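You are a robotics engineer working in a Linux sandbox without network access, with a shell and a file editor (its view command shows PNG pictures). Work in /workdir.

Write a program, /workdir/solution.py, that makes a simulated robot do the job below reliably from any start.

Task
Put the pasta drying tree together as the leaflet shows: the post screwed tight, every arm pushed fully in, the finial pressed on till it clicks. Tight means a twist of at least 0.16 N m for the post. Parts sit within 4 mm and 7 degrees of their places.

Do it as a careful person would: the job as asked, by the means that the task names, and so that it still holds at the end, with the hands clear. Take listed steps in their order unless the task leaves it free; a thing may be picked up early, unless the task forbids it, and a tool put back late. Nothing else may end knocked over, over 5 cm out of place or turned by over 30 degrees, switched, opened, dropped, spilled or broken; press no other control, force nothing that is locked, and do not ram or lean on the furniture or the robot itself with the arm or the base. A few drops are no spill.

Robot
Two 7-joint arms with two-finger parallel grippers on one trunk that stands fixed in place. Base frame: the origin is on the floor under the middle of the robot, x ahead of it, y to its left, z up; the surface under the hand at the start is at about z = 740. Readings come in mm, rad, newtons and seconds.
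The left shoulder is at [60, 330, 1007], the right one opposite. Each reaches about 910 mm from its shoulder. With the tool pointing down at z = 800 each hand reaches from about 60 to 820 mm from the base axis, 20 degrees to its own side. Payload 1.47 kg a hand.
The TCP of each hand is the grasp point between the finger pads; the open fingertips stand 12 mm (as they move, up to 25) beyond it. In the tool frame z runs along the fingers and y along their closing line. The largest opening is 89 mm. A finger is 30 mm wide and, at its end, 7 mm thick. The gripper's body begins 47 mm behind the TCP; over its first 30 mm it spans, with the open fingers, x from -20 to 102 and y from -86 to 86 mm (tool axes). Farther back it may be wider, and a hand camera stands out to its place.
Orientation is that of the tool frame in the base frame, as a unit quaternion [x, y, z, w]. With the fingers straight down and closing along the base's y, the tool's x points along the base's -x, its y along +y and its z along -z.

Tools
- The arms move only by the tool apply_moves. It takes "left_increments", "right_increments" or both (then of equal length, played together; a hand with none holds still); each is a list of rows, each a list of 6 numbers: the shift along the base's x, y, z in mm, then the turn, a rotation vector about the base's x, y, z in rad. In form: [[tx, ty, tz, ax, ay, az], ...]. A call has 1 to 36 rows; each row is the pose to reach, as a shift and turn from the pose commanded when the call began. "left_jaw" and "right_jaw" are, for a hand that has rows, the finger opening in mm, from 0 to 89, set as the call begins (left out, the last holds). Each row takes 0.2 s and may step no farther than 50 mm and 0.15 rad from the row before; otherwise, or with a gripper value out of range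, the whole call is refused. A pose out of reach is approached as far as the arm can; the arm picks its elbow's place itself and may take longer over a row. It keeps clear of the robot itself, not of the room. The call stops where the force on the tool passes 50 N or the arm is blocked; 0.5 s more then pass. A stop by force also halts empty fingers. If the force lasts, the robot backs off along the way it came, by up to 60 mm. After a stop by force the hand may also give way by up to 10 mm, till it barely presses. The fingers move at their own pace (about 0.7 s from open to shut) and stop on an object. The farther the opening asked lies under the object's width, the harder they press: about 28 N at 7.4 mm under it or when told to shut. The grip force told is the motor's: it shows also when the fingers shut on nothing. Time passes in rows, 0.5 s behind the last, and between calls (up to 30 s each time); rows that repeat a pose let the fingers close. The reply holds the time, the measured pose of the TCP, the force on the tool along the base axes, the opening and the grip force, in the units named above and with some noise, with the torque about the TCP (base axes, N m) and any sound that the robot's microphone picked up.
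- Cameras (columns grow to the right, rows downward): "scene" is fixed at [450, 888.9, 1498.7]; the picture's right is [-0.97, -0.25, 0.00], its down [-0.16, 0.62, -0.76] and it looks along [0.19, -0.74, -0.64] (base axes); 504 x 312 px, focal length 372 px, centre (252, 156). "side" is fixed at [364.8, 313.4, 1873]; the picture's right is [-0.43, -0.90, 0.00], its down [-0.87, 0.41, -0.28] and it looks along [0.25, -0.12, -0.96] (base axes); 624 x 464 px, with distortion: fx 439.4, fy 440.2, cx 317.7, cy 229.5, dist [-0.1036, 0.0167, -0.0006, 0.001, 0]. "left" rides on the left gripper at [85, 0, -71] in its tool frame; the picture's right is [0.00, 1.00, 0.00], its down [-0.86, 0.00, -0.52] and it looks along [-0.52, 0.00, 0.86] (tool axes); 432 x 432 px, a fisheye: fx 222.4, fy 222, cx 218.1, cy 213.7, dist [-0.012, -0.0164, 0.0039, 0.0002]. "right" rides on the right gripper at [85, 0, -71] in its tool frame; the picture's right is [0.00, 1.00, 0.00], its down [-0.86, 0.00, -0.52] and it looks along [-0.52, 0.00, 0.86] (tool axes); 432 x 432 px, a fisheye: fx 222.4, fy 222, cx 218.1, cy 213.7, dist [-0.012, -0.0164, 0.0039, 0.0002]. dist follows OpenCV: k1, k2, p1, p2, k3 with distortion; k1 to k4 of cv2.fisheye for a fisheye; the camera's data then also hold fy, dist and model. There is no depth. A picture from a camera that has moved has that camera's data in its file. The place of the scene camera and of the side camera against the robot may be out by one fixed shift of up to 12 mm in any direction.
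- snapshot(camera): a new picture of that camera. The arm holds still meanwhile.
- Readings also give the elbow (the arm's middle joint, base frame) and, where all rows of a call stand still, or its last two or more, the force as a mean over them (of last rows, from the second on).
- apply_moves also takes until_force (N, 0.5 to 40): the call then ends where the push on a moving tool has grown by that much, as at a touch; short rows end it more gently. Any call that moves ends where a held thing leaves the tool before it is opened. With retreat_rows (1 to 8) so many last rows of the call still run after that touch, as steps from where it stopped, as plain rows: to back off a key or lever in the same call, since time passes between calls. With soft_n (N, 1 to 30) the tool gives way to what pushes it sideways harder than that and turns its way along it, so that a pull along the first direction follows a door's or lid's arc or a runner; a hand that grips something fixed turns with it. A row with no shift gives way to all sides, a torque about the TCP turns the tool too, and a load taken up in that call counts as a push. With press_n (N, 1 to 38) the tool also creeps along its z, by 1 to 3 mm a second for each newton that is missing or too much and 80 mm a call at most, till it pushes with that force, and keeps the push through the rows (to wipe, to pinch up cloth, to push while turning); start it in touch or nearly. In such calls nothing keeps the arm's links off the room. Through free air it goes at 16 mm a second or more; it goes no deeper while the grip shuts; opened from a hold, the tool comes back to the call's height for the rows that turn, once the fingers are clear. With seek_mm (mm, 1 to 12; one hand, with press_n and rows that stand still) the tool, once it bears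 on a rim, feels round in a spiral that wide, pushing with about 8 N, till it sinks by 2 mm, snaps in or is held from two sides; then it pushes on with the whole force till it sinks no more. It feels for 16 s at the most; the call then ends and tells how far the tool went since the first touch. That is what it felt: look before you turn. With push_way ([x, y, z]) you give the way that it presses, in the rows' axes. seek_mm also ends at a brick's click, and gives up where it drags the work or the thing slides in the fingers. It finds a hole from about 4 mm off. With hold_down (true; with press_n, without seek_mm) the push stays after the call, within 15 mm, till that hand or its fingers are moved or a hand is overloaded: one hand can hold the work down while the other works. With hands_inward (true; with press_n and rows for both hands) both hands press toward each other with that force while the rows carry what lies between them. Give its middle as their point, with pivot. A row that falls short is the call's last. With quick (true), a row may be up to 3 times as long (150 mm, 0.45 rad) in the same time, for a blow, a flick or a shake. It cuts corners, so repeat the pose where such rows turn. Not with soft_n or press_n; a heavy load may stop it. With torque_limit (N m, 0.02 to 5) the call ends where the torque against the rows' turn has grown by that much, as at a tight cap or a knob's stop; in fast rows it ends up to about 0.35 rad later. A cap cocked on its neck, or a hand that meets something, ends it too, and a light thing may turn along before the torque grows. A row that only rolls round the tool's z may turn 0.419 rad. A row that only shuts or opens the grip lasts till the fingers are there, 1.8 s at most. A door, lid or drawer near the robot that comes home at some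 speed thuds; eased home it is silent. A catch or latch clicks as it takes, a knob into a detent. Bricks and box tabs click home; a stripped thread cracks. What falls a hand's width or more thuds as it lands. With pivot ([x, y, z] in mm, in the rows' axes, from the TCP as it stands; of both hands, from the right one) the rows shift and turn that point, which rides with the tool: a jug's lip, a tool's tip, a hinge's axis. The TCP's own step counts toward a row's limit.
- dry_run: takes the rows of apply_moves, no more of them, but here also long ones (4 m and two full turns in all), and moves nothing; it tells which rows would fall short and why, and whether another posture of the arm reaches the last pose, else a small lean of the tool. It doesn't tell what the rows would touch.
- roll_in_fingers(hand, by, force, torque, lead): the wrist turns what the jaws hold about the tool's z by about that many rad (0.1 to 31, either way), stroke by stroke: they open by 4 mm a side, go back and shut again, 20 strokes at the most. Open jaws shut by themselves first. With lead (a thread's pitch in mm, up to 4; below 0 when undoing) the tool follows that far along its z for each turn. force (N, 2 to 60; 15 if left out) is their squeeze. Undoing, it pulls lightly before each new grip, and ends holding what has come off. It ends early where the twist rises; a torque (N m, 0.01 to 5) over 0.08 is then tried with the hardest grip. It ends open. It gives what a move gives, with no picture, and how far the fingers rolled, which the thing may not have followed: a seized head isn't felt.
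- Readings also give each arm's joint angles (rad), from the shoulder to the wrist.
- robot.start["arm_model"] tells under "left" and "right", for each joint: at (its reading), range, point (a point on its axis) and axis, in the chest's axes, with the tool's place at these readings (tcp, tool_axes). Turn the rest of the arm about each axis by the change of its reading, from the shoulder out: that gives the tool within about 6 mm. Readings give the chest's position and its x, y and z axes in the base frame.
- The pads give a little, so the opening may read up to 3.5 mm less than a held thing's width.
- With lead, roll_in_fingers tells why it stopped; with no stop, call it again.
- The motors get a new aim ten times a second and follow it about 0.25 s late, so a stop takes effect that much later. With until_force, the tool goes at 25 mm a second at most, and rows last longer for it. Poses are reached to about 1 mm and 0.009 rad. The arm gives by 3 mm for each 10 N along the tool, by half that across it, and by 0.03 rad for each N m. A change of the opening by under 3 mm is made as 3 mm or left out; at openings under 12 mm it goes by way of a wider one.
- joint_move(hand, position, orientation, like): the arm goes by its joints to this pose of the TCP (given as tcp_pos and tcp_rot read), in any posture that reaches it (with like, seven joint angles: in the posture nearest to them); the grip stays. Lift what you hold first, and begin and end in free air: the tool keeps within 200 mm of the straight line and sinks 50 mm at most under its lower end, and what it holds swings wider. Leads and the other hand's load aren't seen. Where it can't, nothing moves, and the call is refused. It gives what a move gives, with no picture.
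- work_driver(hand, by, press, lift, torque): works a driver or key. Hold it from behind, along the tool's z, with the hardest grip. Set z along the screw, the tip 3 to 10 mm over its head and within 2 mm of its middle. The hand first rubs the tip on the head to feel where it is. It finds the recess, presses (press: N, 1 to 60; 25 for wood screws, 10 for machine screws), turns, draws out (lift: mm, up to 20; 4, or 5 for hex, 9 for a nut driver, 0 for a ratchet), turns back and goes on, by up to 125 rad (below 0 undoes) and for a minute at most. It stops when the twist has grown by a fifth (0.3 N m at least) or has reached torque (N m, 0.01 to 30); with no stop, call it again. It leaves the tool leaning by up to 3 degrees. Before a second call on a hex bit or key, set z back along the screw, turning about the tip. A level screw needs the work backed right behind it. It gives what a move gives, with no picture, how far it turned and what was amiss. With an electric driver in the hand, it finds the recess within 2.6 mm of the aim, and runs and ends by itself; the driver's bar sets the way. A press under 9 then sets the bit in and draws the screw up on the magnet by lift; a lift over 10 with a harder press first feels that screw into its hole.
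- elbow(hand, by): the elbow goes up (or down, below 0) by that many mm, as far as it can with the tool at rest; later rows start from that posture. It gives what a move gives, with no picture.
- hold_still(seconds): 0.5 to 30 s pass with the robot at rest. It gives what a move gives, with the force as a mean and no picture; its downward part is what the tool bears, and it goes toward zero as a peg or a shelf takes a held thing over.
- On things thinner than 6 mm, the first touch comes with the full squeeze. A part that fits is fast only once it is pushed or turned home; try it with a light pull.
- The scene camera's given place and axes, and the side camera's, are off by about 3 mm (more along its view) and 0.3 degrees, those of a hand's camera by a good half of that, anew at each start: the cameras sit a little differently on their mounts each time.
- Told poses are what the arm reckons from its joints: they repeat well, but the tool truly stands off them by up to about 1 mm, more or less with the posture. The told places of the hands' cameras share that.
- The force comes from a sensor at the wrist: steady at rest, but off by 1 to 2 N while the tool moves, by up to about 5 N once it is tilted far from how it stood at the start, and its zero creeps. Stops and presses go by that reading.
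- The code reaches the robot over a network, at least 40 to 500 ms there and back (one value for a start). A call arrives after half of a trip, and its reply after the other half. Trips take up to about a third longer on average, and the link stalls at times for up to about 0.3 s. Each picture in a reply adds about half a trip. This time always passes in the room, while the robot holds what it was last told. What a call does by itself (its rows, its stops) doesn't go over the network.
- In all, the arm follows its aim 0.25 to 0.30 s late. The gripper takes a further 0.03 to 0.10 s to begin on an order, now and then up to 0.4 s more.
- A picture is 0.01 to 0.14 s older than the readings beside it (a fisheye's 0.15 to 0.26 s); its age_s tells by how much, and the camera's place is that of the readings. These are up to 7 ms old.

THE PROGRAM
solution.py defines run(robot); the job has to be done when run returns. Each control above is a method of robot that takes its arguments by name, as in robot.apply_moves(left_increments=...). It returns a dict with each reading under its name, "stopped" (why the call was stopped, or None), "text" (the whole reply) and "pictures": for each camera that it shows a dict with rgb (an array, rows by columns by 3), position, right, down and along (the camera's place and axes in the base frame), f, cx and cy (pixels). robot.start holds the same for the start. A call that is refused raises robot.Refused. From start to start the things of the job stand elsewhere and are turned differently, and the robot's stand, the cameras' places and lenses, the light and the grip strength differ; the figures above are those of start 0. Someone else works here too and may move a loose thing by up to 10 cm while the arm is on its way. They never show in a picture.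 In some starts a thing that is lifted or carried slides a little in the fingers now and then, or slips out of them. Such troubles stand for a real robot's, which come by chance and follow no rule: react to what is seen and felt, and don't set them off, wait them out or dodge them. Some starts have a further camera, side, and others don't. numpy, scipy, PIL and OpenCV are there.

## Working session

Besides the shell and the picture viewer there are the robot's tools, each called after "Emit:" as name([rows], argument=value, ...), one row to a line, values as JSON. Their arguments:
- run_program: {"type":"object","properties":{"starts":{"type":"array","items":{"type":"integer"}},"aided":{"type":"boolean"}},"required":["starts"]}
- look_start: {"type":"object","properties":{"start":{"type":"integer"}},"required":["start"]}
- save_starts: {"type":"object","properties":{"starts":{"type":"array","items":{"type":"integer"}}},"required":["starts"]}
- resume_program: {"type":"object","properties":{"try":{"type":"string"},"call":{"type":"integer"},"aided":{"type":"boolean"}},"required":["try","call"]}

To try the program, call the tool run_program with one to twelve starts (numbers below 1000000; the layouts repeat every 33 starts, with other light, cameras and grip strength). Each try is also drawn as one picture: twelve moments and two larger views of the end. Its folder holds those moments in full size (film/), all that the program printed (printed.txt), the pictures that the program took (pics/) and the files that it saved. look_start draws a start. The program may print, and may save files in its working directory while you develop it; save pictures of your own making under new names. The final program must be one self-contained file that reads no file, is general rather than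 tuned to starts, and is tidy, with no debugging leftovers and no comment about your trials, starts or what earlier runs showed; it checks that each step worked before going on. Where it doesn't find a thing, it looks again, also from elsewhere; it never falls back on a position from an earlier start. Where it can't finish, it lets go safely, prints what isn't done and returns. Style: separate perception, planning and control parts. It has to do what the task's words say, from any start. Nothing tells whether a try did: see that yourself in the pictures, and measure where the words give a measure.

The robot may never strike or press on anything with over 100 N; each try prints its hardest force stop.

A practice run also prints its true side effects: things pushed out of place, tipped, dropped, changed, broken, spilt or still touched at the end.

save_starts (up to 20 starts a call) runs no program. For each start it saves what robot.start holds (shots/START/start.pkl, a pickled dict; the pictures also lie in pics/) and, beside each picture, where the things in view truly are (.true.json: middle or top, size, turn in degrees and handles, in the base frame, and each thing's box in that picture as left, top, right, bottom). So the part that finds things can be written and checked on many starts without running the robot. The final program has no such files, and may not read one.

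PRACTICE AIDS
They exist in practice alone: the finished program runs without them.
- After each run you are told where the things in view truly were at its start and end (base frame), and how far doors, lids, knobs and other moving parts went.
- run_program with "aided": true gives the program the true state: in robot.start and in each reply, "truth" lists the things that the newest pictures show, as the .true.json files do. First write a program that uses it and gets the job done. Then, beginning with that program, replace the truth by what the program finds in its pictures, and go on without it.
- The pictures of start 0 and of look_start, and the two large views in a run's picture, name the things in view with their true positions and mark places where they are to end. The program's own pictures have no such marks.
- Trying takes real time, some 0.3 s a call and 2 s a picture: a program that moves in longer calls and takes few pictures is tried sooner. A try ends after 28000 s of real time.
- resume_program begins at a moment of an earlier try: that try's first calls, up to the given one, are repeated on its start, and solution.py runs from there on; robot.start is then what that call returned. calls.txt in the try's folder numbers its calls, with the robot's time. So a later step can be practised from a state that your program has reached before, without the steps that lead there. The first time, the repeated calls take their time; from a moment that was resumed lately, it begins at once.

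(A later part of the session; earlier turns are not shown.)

Emit:
run_program(starts=[95,96,97,98,99,100,101,102,103,104,105,106])

```text
start 95: the program ran to its end; ended at 769 s after 432 calls; force stops 0; side effects: none; picture: runs/038_start95/film.png
truly, at the start (base frame, mm): round tree base middle [626.0, 62.0, 759.0], turned -101.0 degrees; drilled head middle [517.0, -316.0, 826.0], turned 131.0 degrees; dowel arm middle [544.0, 284.0, 760.0], turned -57.0 degrees; dowel arm middle [592.0, -330.0, 760.0], turned -89.0 degrees; dowel arm middle [581.0, 308.0, 760.0], turned -57.0 degrees; dowel arm middle [636.0, -329.0, 760.0], turned -89.0 degrees; dowel arm middle [618.0, 333.0, 760.0], turned -57.0 degrees; dowel arm middle [680.0, -328.0, 760.0], turned -89.0 degrees; dowel arm middle [654.0, 357.0, 760.0], turned -57.0 degrees; dowel arm middle [724.0, -327.0, 760.0], turned -89.0 degrees; post middle [856.0, -31.0, 761.0], turned -60.0 degrees; ball finial middle [463.0, -154.0, 758.0], turned -168.0 degrees; dowel rest middle [658.0, -329.0, 750.0], turned -89.0 degrees; dowel rest middle [599.0, 321.0, 750.0], turned -57.0 degrees
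truly, at the end (base frame, mm): round tree base middle [531.0, 21.0, 759.0], turned -80.0 degrees; drilled head middle [531.0, 21.0, 962.0], turned 27.0 degrees; dowel arm middle [554.0, 88.0, 1022.0], turned -108.0 degrees; dowel arm middle [600.0, -1.0, 926.0], turned -17.0 degrees; dowel arm middle [595.0, 53.0, 974.0], turned 27.0 degrees; dowel arm middle [496.0, 84.0, 942.0], turned 119.0 degrees; dowel arm middle [564.0, -43.0, 1006.0], turned 117.0 degrees; dowel arm middle [466.0, -13.0, 909.0], turned -153.0 degrees; dowel arm middle [463.0, 42.0, 990.0], turned -17.0 degrees; dowel arm middle [510.0, -48.0, 958.0], turned -107.0 degrees; post middle [531.0, 21.0, 833.0], turned 102.0 degrees; ball finial middle [531.0, 21.0, 1056.0], turned -152.0 degrees
The post is tight, at 0.40 N m.
Arm 1 is in its hole.
Arm 2 is in its hole.
Arm 3 is in its hole.
Arm 4 is in its hole.
Arm 5 is in its hole.
Arm 6 is in its hole.
Arm 7 is in its hole.
Arm 8 is in its hole.
The finial has clicked.
The tree is put together.

start 96: the program ran to its end; ended at 804 s after 412 calls; force stops 0; side effects: none; picture: runs/038_start96/film.png
truly, at the start (base frame, mm): round tree base middle [611.0, 195.0, 759.0], turned -81.0 degrees; drilled head middle [715.0, -22.0, 826.0], turned 56.0 degrees; dowel arm middle [583.0, 469.0, 760.0], turned -108.0 degrees; dowel arm middle [587.0, -173.0, 760.0], turned -112.0 degrees; dowel arm middle [625.0, 456.0, 760.0], turned -108.0 degrees; dowel arm middle [627.0, -189.0, 760.0], turned -112.0 degrees; dowel arm middle [667.0, 442.0, 760.0], turned -108.0 degrees; dowel arm middle [668.0, -206.0, 760.0], turned -112.0 degrees; dowel arm middle [709.0, 429.0, 760.0], turned -108.0 degrees; dowel arm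 middle [709.0, -222.0, 760.0], turned -112.0 degrees; post middle [787.0, 97.0, 761.0], turned -145.0 degrees; ball finial middle [828.0, -106.0, 758.0], turned 117.0 degrees; dowel rest middle [646.0, 449.0, 750.0], turned -108.0 degrees; dowel rest middle [648.0, -197.0, 750.0], turned -112.0 degrees
truly, at the end (base frame, mm): round tree base middle [491.0, 69.0, 759.0], turned 171.0 degrees; drilled head middle [491.0, 69.0, 962.0], turned -122.0 degrees; dowel arm middle [421.0, 53.0, 926.0], turned 13.0 degrees; dowel arm middle [507.0, -1.0, 1022.0], turned -77.0 degrees; dowel arm middle [477.0, 139.0, 958.0], turned -79.0 degrees; dowel arm middle [431.0, 106.0, 1006.0], turned 148.0 degrees; dowel arm middle [551.0, 30.0, 941.0], turned -33.0 degrees; dowel arm middle [561.0, 85.0, 990.0], turned 13.0 degrees; dowel arm middle [531.0, 130.0, 909.0], turned 57.0 degrees; dowel arm middle [453.0, 9.0, 974.0], turned -122.0 degrees; post middle [491.0, 69.0, 833.0], turned -76.0 degrees; ball finial middle [491.0, 69.0, 1056.0], turned 127.0 degrees
The post is tight, at 0.55 N m.
Arm 1 is in its hole.
Arm 2 is in its hole.
Arm 3 is in its hole.
Arm 4 is in its hole.
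Arm 5 is in its hole.
Arm 6 is in its hole.
Arm 7 is in its hole.
Arm 8 is in its hole.
The finial has clicked.
The tree is put together.

start 97: the program ran to its end; ended at 865 s after 480 calls; force stops 0; side effects: none; picture: runs/038_start97/film.png
truly, at the start (base frame, mm): round tree base middle [637.0, -89.0, 759.0], turned 51.0 degrees; drilled head middle [447.0, -86.0, 826.0], turned 121.0 degrees; dowel arm middle [443.0, 162.0, 760.0], turned -94.0 degrees; dowel arm middle [650.0, -337.0, 760.0], turned -123.0 degrees; dowel arm middle [487.0, 159.0, 760.0], turned -94.0 degrees; dowel arm middle [687.0, -361.0, 760.0], turned -123.0 degrees; dowel arm middle [531.0, 156.0, 760.0], turned -94.0 degrees; dowel arm middle [723.0, -385.0, 760.0], turned -123.0 degrees; dowel arm middle [575.0, 153.0, 760.0], turned -94.0 degrees; dowel arm middle [760.0, -409.0, 760.0], turned -123.0 degrees; post middle [746.0, 161.0, 761.0], turned 121.0 degrees; ball finial middle [560.0, -310.0, 758.0], turned 57.0 degrees; dowel rest middle [509.0, 158.0, 750.0], turned -94.0 degrees
truly, at the end (base frame, mm): round tree base middle [493.0, -83.0, 759.0], turned -55.0 degrees; drilled head middle [493.0, -84.0, 962.0], turned -135.0 degrees; dowel arm middle [546.0, -33.0, 909.0], turned -136.0 degrees; dowel arm middle [493.0, -155.0, 1022.0], turned 90.0 degrees; dowel arm middle [494.0, -12.0, 957.0], turned -91.0 degrees; dowel arm middle [443.0, -33.0, 1006.0], turned 135.0 degrees; dowel arm middle [543.0, -136.0, 941.0], turned 133.0 degrees; dowel arm middle [565.0, -84.0, 990.0], turned 0.0 degrees; dowel arm middle [421.0, -83.0, 925.0], turned 0.0 degrees; dowel arm middle [442.0, -134.0, 973.0], turned -135.0 degrees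; post middle [493.0, -83.0, 833.0], turned -53.0 degrees; ball finial middle [493.0, -84.0, 1056.0], turned 80.0 degrees; dowel rest middle [510.0, 158.0, 750.0], turned -94.0 degrees
The post is tight, at 0.42 N m.
Arm 1 is in its hole.
Arm 2 is in its hole.
Arm 3 is in its hole.
Arm 4 is in its hole.
Arm 5 is in its hole.
Arm 6 is in its hole.
Arm 7 is in its hole.
Setback: the arm slipped out of the fingers.
Setback: the arm has to be taken in another way.
Arm 8 is in its hole.
The finial has clicked.
The tree is put together.

start 98: the program ran to its end; ended at 738 s after 438 calls; force stops 0; side effects: none; picture: runs/038_start98/film.png
truly, at the start (base frame, mm): round tree base middle [627.0, -32.0, 759.0], turned 162.0 degrees; drilled head middle [840.0, -143.0, 826.0], turned 146.0 degrees; dowel arm middle [559.0, 336.0, 760.0], turned -77.0 degrees; dowel arm middle [450.0, -300.0, 760.0], turned -102.0 degrees; dowel arm middle [602.0, 345.0, 760.0], turned -77.0 degrees; dowel arm middle [493.0, -310.0, 760.0], turned -102.0 degrees; dowel arm middle [645.0, 355.0, 760.0], turned -77.0 degrees; dowel arm middle [536.0, -319.0, 760.0], turned -102.0 degrees; dowel arm middle [688.0, 365.0, 760.0], turned -77.0 degrees; dowel arm middle [579.0, -328.0, 760.0], turned -102.0 degrees; post middle [690.0, 145.0, 761.0], turned -9.0 degrees; ball finial middle [746.0, -247.0, 758.0], turned -96.0 degrees; dowel rest middle [515.0, -314.0, 750.0], turned -102.0 degrees
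truly, at the end (base frame, mm): round tree base middle [540.0, -1.0, 759.0], turned -145.0 degrees; drilled head middle [540.0, -1.0, 962.0], turned 25.0 degrees; dowel arm middle [565.0, 66.0, 1022.0], turned -110.0 degrees; dowel arm middle [517.0, -69.0, 958.0], turned -109.0 degrees; dowel arm middle [571.0, -65.0, 1006.0], turned 116.0 degrees; dowel arm middle [609.0, -24.0, 925.0], turned -19.0 degrees; dowel arm middle [606.0, 29.0, 974.0], turned 24.0 degrees; dowel arm middle [509.0, 64.0, 941.0], turned 116.0 degrees; dowel arm middle [473.0, 24.0, 990.0], turned -20.0 degrees; dowel arm middle [475.0, -32.0, 909.0], turned -154.0 degrees; post middle [540.0, -1.0, 833.0], turned 121.0 degrees; ball finial middle [540.0, -1.0, 1056.0], turned -67.0 degrees; dowel rest middle [515.0, -314.0, 750.0], turned -102.0 degrees
The post is tight, at 0.40 N m.
Arm 1 is in its hole.
Arm 2 is in its hole.
Arm 3 is in its hole.
Arm 4 is in its hole.
Arm 5 is in its hole.
Arm 6 is in its hole.
Arm 7 is in its hole.
Arm 8 is in its hole.
The finial has clicked.
The tree is put together.

start 99: the program ran to its end; ended at 758 s after 445 calls; force stops 0; side effects: none; picture: runs/038_start99/film.png
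truly, at the start (base frame, mm): round tree base middle [611.0, 12.0, 759.0], turned -77.0 degrees; drilled head middle [788.0, 53.0, 826.0], turned 27.0 degrees; dowel arm middle [459.0, 317.0, 760.0], turned -67.0 degrees; dowel arm middle [556.0, -287.0, 760.0], turned -78.0 degrees; dowel arm middle [499.0, 335.0, 760.0], turned -67.0 degrees; dowel arm middle [599.0, -278.0, 760.0], turned -78.0 degrees; dowel arm middle [540.0, 352.0, 760.0], turned -67.0 degrees; dowel arm middle [642.0, -268.0, 760.0], turned -78.0 degrees; dowel arm middle [580.0, 370.0, 760.0], turned -67.0 degrees; dowel arm middle [685.0, -259.0, 760.0], turned -78.0 degrees; post middle [744.0, 199.0, 761.0], turned 23.0 degrees; ball finial middle [474.0, -299.0, 758.0], turned 175.0 degrees; dowel rest middle [519.0, 343.0, 750.0], turned -67.0 degrees
truly, at the end (base frame, mm): round tree base middle [521.0, 30.0, 759.0], turned -78.0 degrees; drilled head middle [521.0, 29.0, 962.0], turned -127.0 degrees; dowel arm middle [511.0, 100.0, 958.0], turned -82.0 degrees; dowel arm middle [592.0, 40.0, 990.0], turned 8.0 degrees; dowel arm middle [579.0, -13.0, 942.0], turned 143.0 degrees; dowel arm middle [464.0, 72.0, 1006.0], turned 143.0 degrees; dowel arm middle [450.0, 18.0, 926.0], turned 9.0 degrees; dowel arm middle [478.0, -28.0, 974.0], turned -127.0 degrees; dowel arm middle [565.0, 87.0, 909.0], turned 53.0 degrees; dowel arm middle [531.0, -41.0, 1022.0], turned -82.0 degrees; post middle [521.0, 30.0, 833.0], turned 52.0 degrees; ball finial middle [521.0, 29.0, 1056.0], turned -155.0 degrees; dowel rest middle [519.0, 343.0, 750.0], turned -66.0 degrees
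Setback: the left hand did not get hold of the base.
Setback: the base is not where it was.
The post is tight, at 0.40 N m.
Arm 1 is in its hole.
Arm 2 is in its hole.
Arm 3 is in its hole.
Arm 4 is in its hole.
Arm 5 is in its hole.
Arm 6 is in its hole.
Arm 7 is in its hole.
Arm 8 is in its hole.
The finial has clicked.
The tree is put together.

start 100: the program ran to its end; ended at 689 s after 422 calls; force stops 0; side effects: none; picture: runs/038_start100/film.png
truly, at the start (base frame, mm): round tree base middle [629.0, -76.0, 759.0], turned 159.0 degrees; drilled head middle [756.0, 99.0, 826.0], turned -82.0 degrees; dowel arm middle [528.0, 305.0, 760.0], turned -125.0 degrees; dowel arm middle [675.0, -402.0, 760.0], turned -56.0 degrees; dowel arm middle [564.0, 280.0, 760.0], turned -125.0 degrees; dowel arm middle [712.0, -377.0, 760.0], turned -56.0 degrees; dowel arm middle [600.0, 254.0, 760.0], turned -125.0 degrees; dowel arm middle [748.0, -352.0, 760.0], turned -56.0 degrees; dowel arm middle [635.0, 229.0, 760.0], turned -125.0 degrees; dowel arm middle [784.0, -328.0, 760.0], turned -56.0 degrees; post middle [832.0, 163.0, 761.0], turned 93.0 degrees; ball finial middle [554.0, -289.0, 758.0], turned 52.0 degrees; dowel rest middle [582.0, 267.0, 750.0], turned -125.0 degrees; dowel rest middle [730.0, -365.0, 750.0], turned -56.0 degrees
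truly, at the end (base frame, mm): round tree base middle [541.0, -2.0, 759.0], turned 150.0 degrees; drilled head middle [541.0, -1.0, 962.0], turned -145.0 degrees; dowel arm middle [582.0, -60.0, 942.0], turned 125.0 degrees; dowel arm middle [483.0, -43.0, 974.0], turned 35.0 degrees; dowel arm middle [470.0, 12.0, 925.0], turned -10.0 degrees; dowel arm middle [612.0, -14.0, 990.0], turned 170.0 degrees; dowel arm middle [601.0, 41.0, 909.0], turned -145.0 degrees; dowel arm middle [500.0, 57.0, 1006.0], turned -55.0 degrees; dowel arm middle [554.0, 69.0, 958.0], turned -101.0 degrees; dowel arm middle [529.0, -71.0, 1022.0], turned 80.0 degrees; post middle [541.0, -2.0, 833.0], turned 78.0 degrees; ball finial middle [541.0, -1.0, 1056.0], turned 71.0 degrees
The post is tight, at 0.36 N m.
Arm 1 is in its hole.
Arm 2 is in its hole.
Arm 3 is in its hole.
Arm 4 is in its hole.
Arm 5 is in its hole.
Arm 6 is in its hole.
Arm 7 is in its hole.
Arm 8 is in its hole.
The finial has clicked.
The tree is put together.

start 101: the program ran to its end; ended at 450 s after 226 calls; force stops 0; side effects: pt post on the floor; picture: runs/038_start101/film.png
truly, at the start (base frame, mm): round tree base middle [617.0, 41.0, 759.0], turned -69.0 degrees; drilled head middle [839.0, -55.0, 826.0], turned -79.0 degrees; dowel arm middle [585.0, 426.0, 760.0], turned -80.0 degrees; dowel arm middle [592.0, -228.0, 760.0], turned -77.0 degrees; dowel arm middle [628.0, 433.0, 760.0], turned -80.0 degrees; dowel arm middle [635.0, -218.0, 760.0], turned -77.0 degrees; dowel arm middle [671.0, 441.0, 760.0], turned -80.0 degrees; dowel arm middle [678.0, -208.0, 760.0], turned -77.0 degrees; dowel arm middle [715.0, 448.0, 760.0], turned -80.0 degrees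; dowel arm middle [721.0, -199.0, 760.0], turned -77.0 degrees; post middle [895.0, 97.0, 761.0], turned 145.0 degrees; ball finial middle [555.0, 261.0, 758.0], turned -145.0 degrees; dowel rest middle [656.0, -213.0, 750.0], turned -77.0 degrees; dowel rest middle [650.0, 437.0, 750.0], turned -80.0 degrees
truly, at the end (base frame, mm): round tree base middle [542.0, 9.0, 759.0], turned -67.0 degrees; drilled head middle [839.0, -55.0, 826.0], turned -79.0 degrees; dowel arm middle [585.0, 426.0, 760.0], turned -80.0 degrees; dowel arm middle [592.0, -228.0, 760.0], turned -77.0 degrees; dowel arm middle [628.0, 433.0, 760.0], turned -80.0 degrees; dowel arm middle [635.0, -218.0, 760.0], turned -77.0 degrees; dowel arm middle [671.0, 441.0, 760.0], turned -80.0 degrees; dowel arm middle [678.0, -208.0, 760.0], turned -77.0 degrees; dowel arm middle [715.0, 449.0, 760.0], turned -80.0 degrees; dowel arm middle [721.0, -199.0, 760.0], turned -77.0 degrees; post middle [187.0, -468.0, 21.0], turned 97.0 degrees; ball finial middle [549.0, 254.0, 758.0], turned -140.0 degrees
Setback: the post slipped out of the fingers.
Setback: the post slipped out of the fingers.
Setback: the post slipped out of the fingers.
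Setback: the left hand did not get hold of the post.
Setback: the post is not where it was.
Setback: the post cannot be found.
Setback: the post cannot be found.
Setback: the post cannot be found.
Setback: the post cannot be found.
Setback: the post cannot be found.
Not done: the post is not on the base; the post is not screwed tight; the head is not on the post; only 0 of 8 arms are in; the arms have not been looked over; the finial is not on the head; the finial has not clicked.

start 102: the program ran to its end; ended at 715 s after 430 calls; force stops 0; side effects: none; picture: runs/038_start102/film.png
truly, at the start (base frame, mm): round tree base middle [549.0, 69.0, 759.0], turned -163.0 degrees; drilled head middle [682.0, -98.0, 826.0], turned -148.0 degrees; dowel arm middle [414.0, 366.0, 760.0], turned -105.0 degrees; dowel arm middle [446.0, -208.0, 760.0], turned -85.0 degrees; dowel arm middle [456.0, 354.0, 760.0], turned -105.0 degrees; dowel arm middle [490.0, -204.0, 760.0], turned -85.0 degrees; dowel arm middle [499.0, 343.0, 760.0], turned -105.0 degrees; dowel arm middle [534.0, -200.0, 760.0], turned -85.0 degrees; dowel arm middle [541.0, 331.0, 760.0], turned -105.0 degrees; dowel arm middle [578.0, -196.0, 760.0], turned -85.0 degrees; post middle [763.0, 61.0, 761.0], turned 42.0 degrees; ball finial middle [411.0, -86.0, 758.0], turned 107.0 degrees; dowel rest middle [512.0, -202.0, 750.0], turned -85.0 degrees; dowel rest middle [478.0, 348.0, 750.0], turned -105.0 degrees
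truly, at the end (base frame, mm): round tree base middle [503.0, 51.0, 759.0], turned 106.0 degrees; drilled head middle [503.0, 51.0, 962.0], turned 43.0 degrees; dowel arm middle [506.0, 122.0, 1022.0], turned -92.0 degrees; dowel arm middle [501.0, -21.0, 957.0], turned -92.0 degrees; dowel arm middle [552.0, -1.0, 1006.0], turned 134.0 degrees; dowel arm middle [575.0, 50.0, 926.0], turned -1.0 degrees; dowel arm middle [432.0, 54.0, 990.0], turned -2.0 degrees; dowel arm middle [453.0, 103.0, 941.0], turned 133.0 degrees; dowel arm middle [555.0, 100.0, 974.0], turned -137.0 degrees; dowel arm middle [450.0, 1.0, 909.0], turned -136.0 degrees; post middle [503.0, 51.0, 833.0], turned -44.0 degrees; ball finial middle [503.0, 51.0, 1056.0], turned 106.0 degrees; dowel rest middle [478.0, 348.0, 750.0], turned -105.0 degrees; dowel rest middle [511.0, -202.0, 750.0], turned -85.0 degrees
The post is tight, at 0.50 N m.
Arm 1 is in its hole.
Arm 2 is in its hole.
Arm 3 is in its hole.
Arm 4 is in its hole.
Arm 5 is in its hole.
Arm 6 is in its hole.
Arm 7 is in its hole.
Arm 8 is in its hole.
The finial has clicked.
The tree is put together.

start 103: the program ran to its end; ended at 682 s after 405 calls; force stops 0; side effects: none; picture: runs/038_start103/film.png
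truly, at the start (base frame, mm): round tree base middle [503.0, 55.0, 759.0], turned -28.0 degrees; drilled head middle [770.0, -50.0, 826.0], turned 64.0 degrees; dowel arm middle [476.0, 350.0, 760.0], turned -126.0 degrees; dowel arm middle [501.0, -260.0, 760.0], turned -106.0 degrees; dowel arm middle [512.0, 324.0, 760.0], turned -126.0 degrees; dowel arm middle [544.0, -272.0, 760.0], turned -106.0 degrees; dowel arm middle [547.0, 298.0, 760.0], turned -126.0 degrees; dowel arm middle [586.0, -284.0, 760.0], turned -106.0 degrees; dowel arm middle [582.0, 272.0, 760.0], turned -126.0 degrees; dowel arm middle [628.0, -296.0, 760.0], turned -106.0 degrees; post middle [714.0, 239.0, 761.0], turned -127.0 degrees; ball finial middle [534.0, -133.0, 758.0], turned -43.0 degrees; dowel rest middle [529.0, 311.0, 750.0], turned -126.0 degrees; dowel rest middle [565.0, -278.0, 750.0], turned -106.0 degrees
truly, at the end (base frame, mm): round tree base middle [504.0, 55.0, 759.0], turned -139.0 degrees; drilled head middle [504.0, 55.0, 962.0], turned 29.0 degrees; dowel arm middle [524.0, 123.0, 1022.0], turned -106.0 degrees; dowel arm middle [484.0, -14.0, 957.0], turned -106.0 degrees; dowel arm middle [538.0, -8.0, 1006.0], turned 118.0 degrees; dowel arm middle [573.0, 35.0, 925.0], turned -15.0 degrees; dowel arm middle [436.0, 75.0, 990.0], turned -16.0 degrees; dowel arm middle [468.0, 117.0, 942.0], turned 120.0 degrees; dowel arm middle [567.0, 89.0, 974.0], turned -151.0 degrees; dowel arm middle [440.0, 21.0, 909.0], turned -152.0 degrees; post middle [504.0, 55.0, 833.0], turned -63.0 degrees; ball finial middle [504.0, 55.0, 1056.0], turned -43.0 degrees; dowel rest middle [529.0, 311.0, 750.0], turned -126.0 degrees
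The post is tight, at 0.55 N m.
Arm 1 is in its hole.
Arm 2 is in its hole.
Arm 3 is in its hole.
Arm 4 is in its hole.
Arm 5 is in its hole.
Arm 6 is in its hole.
Arm 7 is in its hole.
Arm 8 is in its hole.
The finial has clicked.
The tree is put together.

start 104: the program ran to its end; ended at 751 s after 454 calls; force stops 0; side effects: none; picture: runs/038_start104/film.png
truly, at the start (base frame, mm): round tree base middle [619.0, -8.0, 759.0], turned -158.0 degrees; drilled head middle [419.0, -27.0, 826.0], turned -170.0 degrees; dowel arm middle [436.0, 342.0, 760.0], turned -106.0 degrees; dowel arm middle [515.0, -317.0, 760.0], turned -108.0 degrees; dowel arm middle [479.0, 329.0, 760.0], turned -106.0 degrees; dowel arm middle [557.0, -331.0, 760.0], turned -108.0 degrees; dowel arm middle [521.0, 317.0, 760.0], turned -106.0 degrees; dowel arm middle [599.0, -345.0, 760.0], turned -108.0 degrees; dowel arm middle [563.0, 305.0, 760.0], turned -106.0 degrees; dowel arm middle [641.0, -359.0, 760.0], turned -108.0 degrees; post middle [419.0, 105.0, 761.0], turned -96.0 degrees; ball finial middle [715.0, -186.0, 758.0], turned -139.0 degrees; dowel rest middle [578.0, -338.0, 750.0], turned -108.0 degrees; dowel rest middle [500.0, 323.0, 750.0], turned -106.0 degrees
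truly, at the end (base frame, mm): round tree base middle [556.0, 1.0, 759.0], turned -118.0 degrees; drilled head middle [556.0, 1.0, 962.0], turned -132.0 degrees; dowel arm middle [553.0, 72.0, 958.0], turned -87.0 degrees; dowel arm middle [560.0, -70.0, 1022.0], turned -87.0 degrees; dowel arm middle [609.0, -48.0, 942.0], turned 137.0 degrees; dowel arm middle [503.0, 48.0, 1006.0], turned 138.0 degrees; dowel arm middle [605.0, 54.0, 909.0], turned 47.0 degrees; dowel arm middle [627.0, 5.0, 990.0], turned 3.0 degrees; dowel arm middle [484.0, -3.0, 926.0], turned 3.0 degrees; dowel arm middle [508.0, -53.0, 974.0], turned -132.0 degrees; post middle [556.0, 1.0, 833.0], turned 125.0 degrees; ball finial middle [556.0, 1.0, 1056.0], turned -124.0 degrees; dowel rest middle [499.0, 323.0, 750.0], turned -106.0 degrees
The post is tight, at 0.41 N m.
Arm 1 is in its hole.
Arm 2 is in its hole.
Arm 3 is in its hole.
Arm 4 is in its hole.
Arm 5 is in its hole.
Arm 6 is in its hole.
Arm 7 is in its hole.
Arm 8 is in its hole.
The finial has clicked.
The tree is put together.

start 105: the program ran to its end; ended at 837 s after 445 calls; force stops 0; side effects: none; picture: runs/038_start105/film.png
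truly, at the start (base frame, mm): round tree base middle [626.0, 96.0, 759.0], turned -22.0 degrees; drilled head middle [441.0, 96.0, 826.0], turned 75.0 degrees; dowel arm middle [580.0, 437.0, 760.0], turned -71.0 degrees; dowel arm middle [559.0, -141.0, 760.0], turned -128.0 degrees; dowel arm middle [621.0, 451.0, 760.0], turned -71.0 degrees; dowel arm middle [593.0, -169.0, 760.0], turned -128.0 degrees; dowel arm middle [663.0, 466.0, 760.0], turned -71.0 degrees; dowel arm middle [628.0, -196.0, 760.0], turned -128.0 degrees; dowel arm middle [704.0, 481.0, 760.0], turned -71.0 degrees; dowel arm middle [662.0, -224.0, 760.0], turned -128.0 degrees; post middle [829.0, -50.0, 761.0], turned 62.0 degrees; ball finial middle [436.0, -139.0, 758.0], turned 30.0 degrees; dowel rest middle [642.0, 459.0, 750.0], turned -71.0 degrees; dowel rest middle [611.0, -183.0, 750.0], turned -128.0 degrees
truly, at the end (base frame, mm): round tree base middle [550.0, 30.0, 759.0], turned 45.0 degrees; drilled head middle [550.0, 30.0, 962.0], turned -145.0 degrees; dowel arm middle [590.0, -30.0, 941.0], turned 124.0 degrees; dowel arm middle [539.0, -40.0, 1022.0], turned -99.0 degrees; dowel arm middle [609.0, 72.0, 909.0], turned 36.0 degrees; dowel arm middle [620.0, 19.0, 990.0], turned -9.0 degrees; dowel arm middle [563.0, 100.0, 958.0], turned 80.0 degrees; dowel arm middle [508.0, 88.0, 1006.0], turned 126.0 degrees; dowel arm middle [479.0, 43.0, 925.0], turned -10.0 degrees; dowel arm middle [492.0, -13.0, 973.0], turned -144.0 degrees; post middle [550.0, 30.0, 833.0], turned 29.0 degrees; ball finial middle [550.0, 30.0, 1056.0], turned 45.0 degrees
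Setback: the fingers touched something on their way to the post.
The post is tight, at 0.37 N m.
Arm 1 is in its hole.
Arm 2 is in its hole.
Arm 3 is in its hole.
Arm 4 is in its hole.
Arm 5 is in its hole.
Arm 6 is in its hole.
Arm 7 is in its hole.
Arm 8 is in its hole.
The finial has clicked.
The tree is put together.

start 106: the program ran to its end; ended at 774 s after 430 calls; force stops 0; side effects: none; picture: runs/038_start106/film.png
truly, at the start (base frame, mm): round tree base middle [585.0, -18.0, 759.0], turned -81.0 degrees; drilled head middle [811.0, -9.0, 826.0], turned -111.0 degrees; dowel arm middle [540.0, 384.0, 760.0], turned -128.0 degrees; dowel arm middle [557.0, -344.0, 760.0], turned -70.0 degrees; dowel arm middle [574.0, 357.0, 760.0], turned -128.0 degrees; dowel arm middle [598.0, -329.0, 760.0], turned -70.0 degrees; dowel arm middle [609.0, 330.0, 760.0], turned -128.0 degrees; dowel arm middle [639.0, -314.0, 760.0], turned -70.0 degrees; dowel arm middle [643.0, 303.0, 760.0], turned -128.0 degrees; dowel arm middle [681.0, -298.0, 760.0], turned -70.0 degrees; post middle [556.0, 172.0, 761.0], turned -168.0 degrees; ball finial middle [440.0, 181.0, 758.0], turned -8.0 degrees; dowel rest middle [619.0, -321.0, 750.0], turned -70.0 degrees; dowel rest middle [591.0, 344.0, 750.0], turned -128.0 degrees
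truly, at the end (base frame, mm): round tree base middle [547.0, 0.0, 759.0], turned -42.0 degrees; drilled head middle [547.0, 1.0, 962.0], turned 55.0 degrees; dowel arm middle [589.0, 59.0, 973.0], turned 54.0 degrees; dowel arm middle [506.0, -59.0, 909.0], turned -124.0 degrees; dowel arm middle [477.0, -11.0, 990.0], turned 10.0 degrees; dowel arm middle [618.0, 14.0, 925.0], turned 10.0 degrees; dowel arm middle [607.0, -38.0, 1006.0], turned 147.0 degrees; dowel arm middle [488.0, 42.0, 941.0], turned 145.0 degrees; dowel arm middle [536.0, 71.0, 1022.0], turned -81.0 degrees; dowel arm middle [557.0, -70.0, 958.0], turned -82.0 degrees; post middle [547.0, 0.0, 833.0], turned 102.0 degrees; ball finial middle [547.0, 1.0, 1056.0], turned -24.0 degrees
The post is tight, at 0.35 N m.
Arm 1 is in its hole.
Arm 2 is in its hole.
Arm 3 is in its hole.
Arm 4 is in its hole.
Arm 5 is in its hole.
Arm 6 is in its hole.
Arm 7 is in its hole.
Arm 8 is in its hole.
The finial has clicked.
The tree is put together.
```

```bash
cd /workdir; ls; md5sum solution.py; wc -l solution.py src/*.py; ls runs/038_start101 runs/038_start101/pics | head -120; cat runs/038_start101/printed.txt
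```

```text
__pycache__
build.sh
dev
exp
mk.sh
mont.py
pics
runs
shots
solution.py
src
src_v1
start0
summ.py
t1.py
t2.py
t3.py
v
08c617ab6ef03cd50615a33242345b11  solution.py
  2599 solution.py
   355 src/a_model.py
   761 src/b_perception.py
   564 src/c_planning.py
   173 src/d_control.py
   746 src/e_task.py
  5198 total
runs/038_start101:
calls.txt
film
film.png
pics
printed.txt
solution.py

runs/038_start101/pics:
000_left.json
000_left.png
000_right.json
000_right.png
000_scene.json
000_scene.png
000_side.json
000_side.png
004_left.json
004_left.png
005_right.json
005_right.png
009_left.json
009_left.png
011_left.json
011_left.png
020_left.json
020_left.png
024_left.json
024_left.png
026_left.json
026_left.png
038_left.json
038_left.png
039_right.json
039_right.png
043_left.json
043_left.png
045_left.json
045_left.png
057_left.json
057_left.png
058_right.json
058_right.png
061_left.json
061_left.png
065_left.json
065_left.png
067_left.json
067_left.png
070_left.json
070_left.png
079_left.json
079_left.png
086_left.json
086_left.png
087_right.json
087_right.png
090_left.json
090_left.png
100_left.json
100_left.png
101_right.json
101_right.png
102_scene.json
102_scene.png
103_side.json
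103_side.png
105_left.json
105_left.png
109_right.json
109_right.png
112_left.json
112_left.png
116_right.json
116_right.png
121_left.json
121_left.png
124_left.json
124_left.png
127_left.json
127_left.png
131_left.json
131_left.png
132_right.json
132_right.png
133_scene.json
133_scene.png
134_side.json
134_side.png
136_left.json
136_left.png
139_right.json
139_right.png
143_left.json
143_left.png
146_right.json
146_right.png
150_left.json
150_left.png
152_left.json
152_left.png
155_right.json
155_right.png
158_left.json
158_left.png
159_right.json
159_right.png
160_scene.json
160_scene.png
161_side.json
161_side.png
163_left.json
163_left.png
166_right.json
166_right.png
170_left.json
170_left.png
173_right.json
173_right.png
177_left.json
Setback: the post slipped out of the fingers.
Setback: the post slipped out of the fingers.
Setback: the post slipped out of the fingers.
Setback: the left hand did not get hold of the post.
Setback: the post is not where it was.
Setback: the post cannot be found.
Setback: the post cannot be found.
Setback: the post cannot be found.
Setback: the post cannot be found.
Setback: the post cannot be found.
Not done: the post is not on the base; the post is not screwed tight; the head is not on the post; only 0 of 8 arms are in; the arms have not been looked over; the finial is not on the head; the finial has not clicked.
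```

```bash
cd /workdir; cat runs/038_start101/calls.txt | cut -c1-260 | head -220
```

```text
1 4.0 s joint_move
2 7.9 s joint_move
3 8.0 s snapshot
4 8.5 s snapshot
5 16.8 s joint_move
6 18.3 s apply_moves
7 18.4 s snapshot
8 20.6 s apply_moves
9 20.7 s snapshot
10 22.1 s apply_moves
11 25.8 s apply_moves
12 27.1 s apply_moves
13 30.6 s apply_moves
14 32.5 s apply_moves
15 34.9 s apply_moves
16 35.1 s snapshot
17 38.4 s joint_move
18 39.9 s apply_moves
19 40.0 s snapshot
20 42.6 s apply_moves
21 42.8 s snapshot
22 44.2 s apply_moves
23 48.1 s apply_moves
24 49.4 s apply_moves
25 50.5 s apply_moves
26 52.2 s apply_moves
27 54.7 s apply_moves
28 55.8 s apply_moves
29 58.7 s joint_move
30 58.8 s snapshot
31 59.1 s snapshot
32 70.6 s joint_move
33 71.7 s apply_moves
34 71.8 s snapshot
35 74.4 s apply_moves
36 74.6 s snapshot
37 76.0 s apply_moves
38 79.9 s apply_moves
39 81.2 s apply_moves
40 82.3 s apply_moves
41 84.8 s apply_moves
42 87.5 s joint_move
43 88.8 s apply_moves
44 91.9 s joint_move
45 92.0 s snapshot
46 92.3 s snapshot
47 98.9 s joint_move
48 99.1 s snapshot
49 102.7 s joint_move
50 105.9 s joint_move
51 106.1 s snapshot
52 110.4 s joint_move
53 110.6 s snapshot
54 112.9 s apply_moves
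55 113.1 s snapshot
56 114.5 s apply_moves
57 118.2 s apply_moves
58 120.0 s apply_moves
59 121.1 s apply_moves
60 123.6 s apply_moves
61 128.0 s joint_move
62 128.1 s snapshot
63 129.4 s apply_moves
64 130.7 s apply_moves
65 132.0 s apply_moves
66 133.7 s apply_moves
67 136.5 s joint_move
68 136.6 s snapshot
69 136.9 s snapshot
70 140.1 s joint_move
71 141.2 s apply_moves
72 141.3 s snapshot
73 142.6 s apply_moves
74 146.1 s apply_moves
75 148.4 s apply_moves
76 149.6 s apply_moves
77 150.9 s apply_moves
78 152.4 s apply_moves
79 156.1 s joint_move
80 156.3 s snapshot
81 156.6 s snapshot
82 160.9 s snapshot
83 162.3 s snapshot
84 167.0 s joint_move
85 167.1 s snapshot
86 170.0 s joint_move
87 171.9 s joint_move
88 172.1 s snapshot
89 176.1 s joint_move
90 178.1 s joint_move
91 178.3 s snapshot
92 181.2 s joint_move
93 183.4 s joint_move
94 183.6 s snapshot
95 187.1 s joint_move
96 189.1 s joint_move
97 191.9 s joint_move
98 192.0 s snapshot
99 193.5 s joint_move
100 194.8 s joint_move
101 194.9 s snapshot
102 198.7 s joint_move
103 200.2 s joint_move
104 200.4 s snapshot
105 203.6 s joint_move
106 205.5 s joint_move
107 205.7 s snapshot
108 205.9 s snapshot
109 210.1 s snapshot
110 211.5 s snapshot
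111 215.9 s joint_move
112 216.1 s snapshot
113 218.9 s joint_move
114 220.7 s joint_move
115 220.8 s snapshot
116 225.1 s joint_move
117 227.2 s joint_move
118 227.4 s snapshot
119 230.4 s joint_move
120 233.3 s joint_move
121 233.4 s snapshot
122 237.3 s joint_move
123 238.9 s joint_move
124 239.0 s snapshot
125 242.7 s joint_move
126 242.9 s snapshot
127 246.5 s joint_move
128 249.3 s joint_move
129 249.4 s snapshot
130 254.2 s joint_move
131 254.3 s snapshot
132 254.6 s snapshot
133 259.2 s snapshot
134 260.3 s snapshot
135 264.3 s joint_move
136 264.4 s snapshot
137 267.5 s joint_move
138 269.3 s joint_move
139 269.4 s snapshot
140 273.1 s joint_move
141 275.9 s joint_move
142 276.1 s snapshot
143 280.0 s joint_move
144 282.2 s joint_move
145 282.4 s snapshot
146 285.7 s joint_move
147 287.4 s joint_move
148 287.6 s snapshot
149 291.5 s joint_move
150 291.6 s snapshot
151 295.4 s joint_move
152 298.2 s joint_move
153 298.4 s snapshot
154 302.8 s joint_move
155 303.0 s snapshot
156 303.3 s snapshot
157 307.6 s snapshot
158 309.1 s snapshot
159 313.7 s joint_move
160 313.8 s snapshot
161 316.7 s joint_move
162 318.5 s joint_move
163 318.6 s snapshot
164 322.6 s joint_move
165 325.4 s joint_move
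166 325.6 s snapshot
167 328.7 s joint_move
168 330.9 s joint_move
169 331.0 s snapshot
170 334.2 s joint_move
171 336.0 s joint_move
172 336.1 s snapshot
173 340.8 s joint_move
174 340.9 s snapshot
175 344.5 s joint_move
176 347.3 s joint_move
177 347.5 s snapshot
178 351.8 s joint_move
179 351.9 s snapshot
180 352.2 s snapshot
181 356.7 s snapshot
182 358.1 s snapshot
183 362.2 s joint_move
184 362.4 s snapshot
185 365.1 s joint_move
186 366.9 s joint_move
187 367.1 s snapshot
188 371.3 s joint_move
189 373.3 s joint_move
190 373.4 s snapshot
191 376.6 s joint_move
192 379.5 s joint_move
193 379.6 s snapshot
194 383.8 s joint_move
195 386.1 s joint_move
196 386.3 s snapshot
197 390.8 s joint_move
198 391.0 s snapshot
199 394.7 s joint_move
200 397.5 s joint_move
201 397.6 s snapshot
202 402.3 s joint_move
203 402.5 s snapshot
204 402.7 s snapshot
205 407.4 s snapshot
206 408.9 s snapshot
207 412.8 s joint_move
208 412.9 s snapshot
209 415.9 s joint_move
210 417.7 s joint_move
211 417.8 s snapshot
212 421.9 s joint_move
213 424.0 s joint_move
214 424.1 s snapshot
215 427.4 s joint_move
216 429.6 s joint_move
217 429.7 s snapshot
218 433.0 s joint_move
219 434.7 s joint_move
220 434.9 s snapshot
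```

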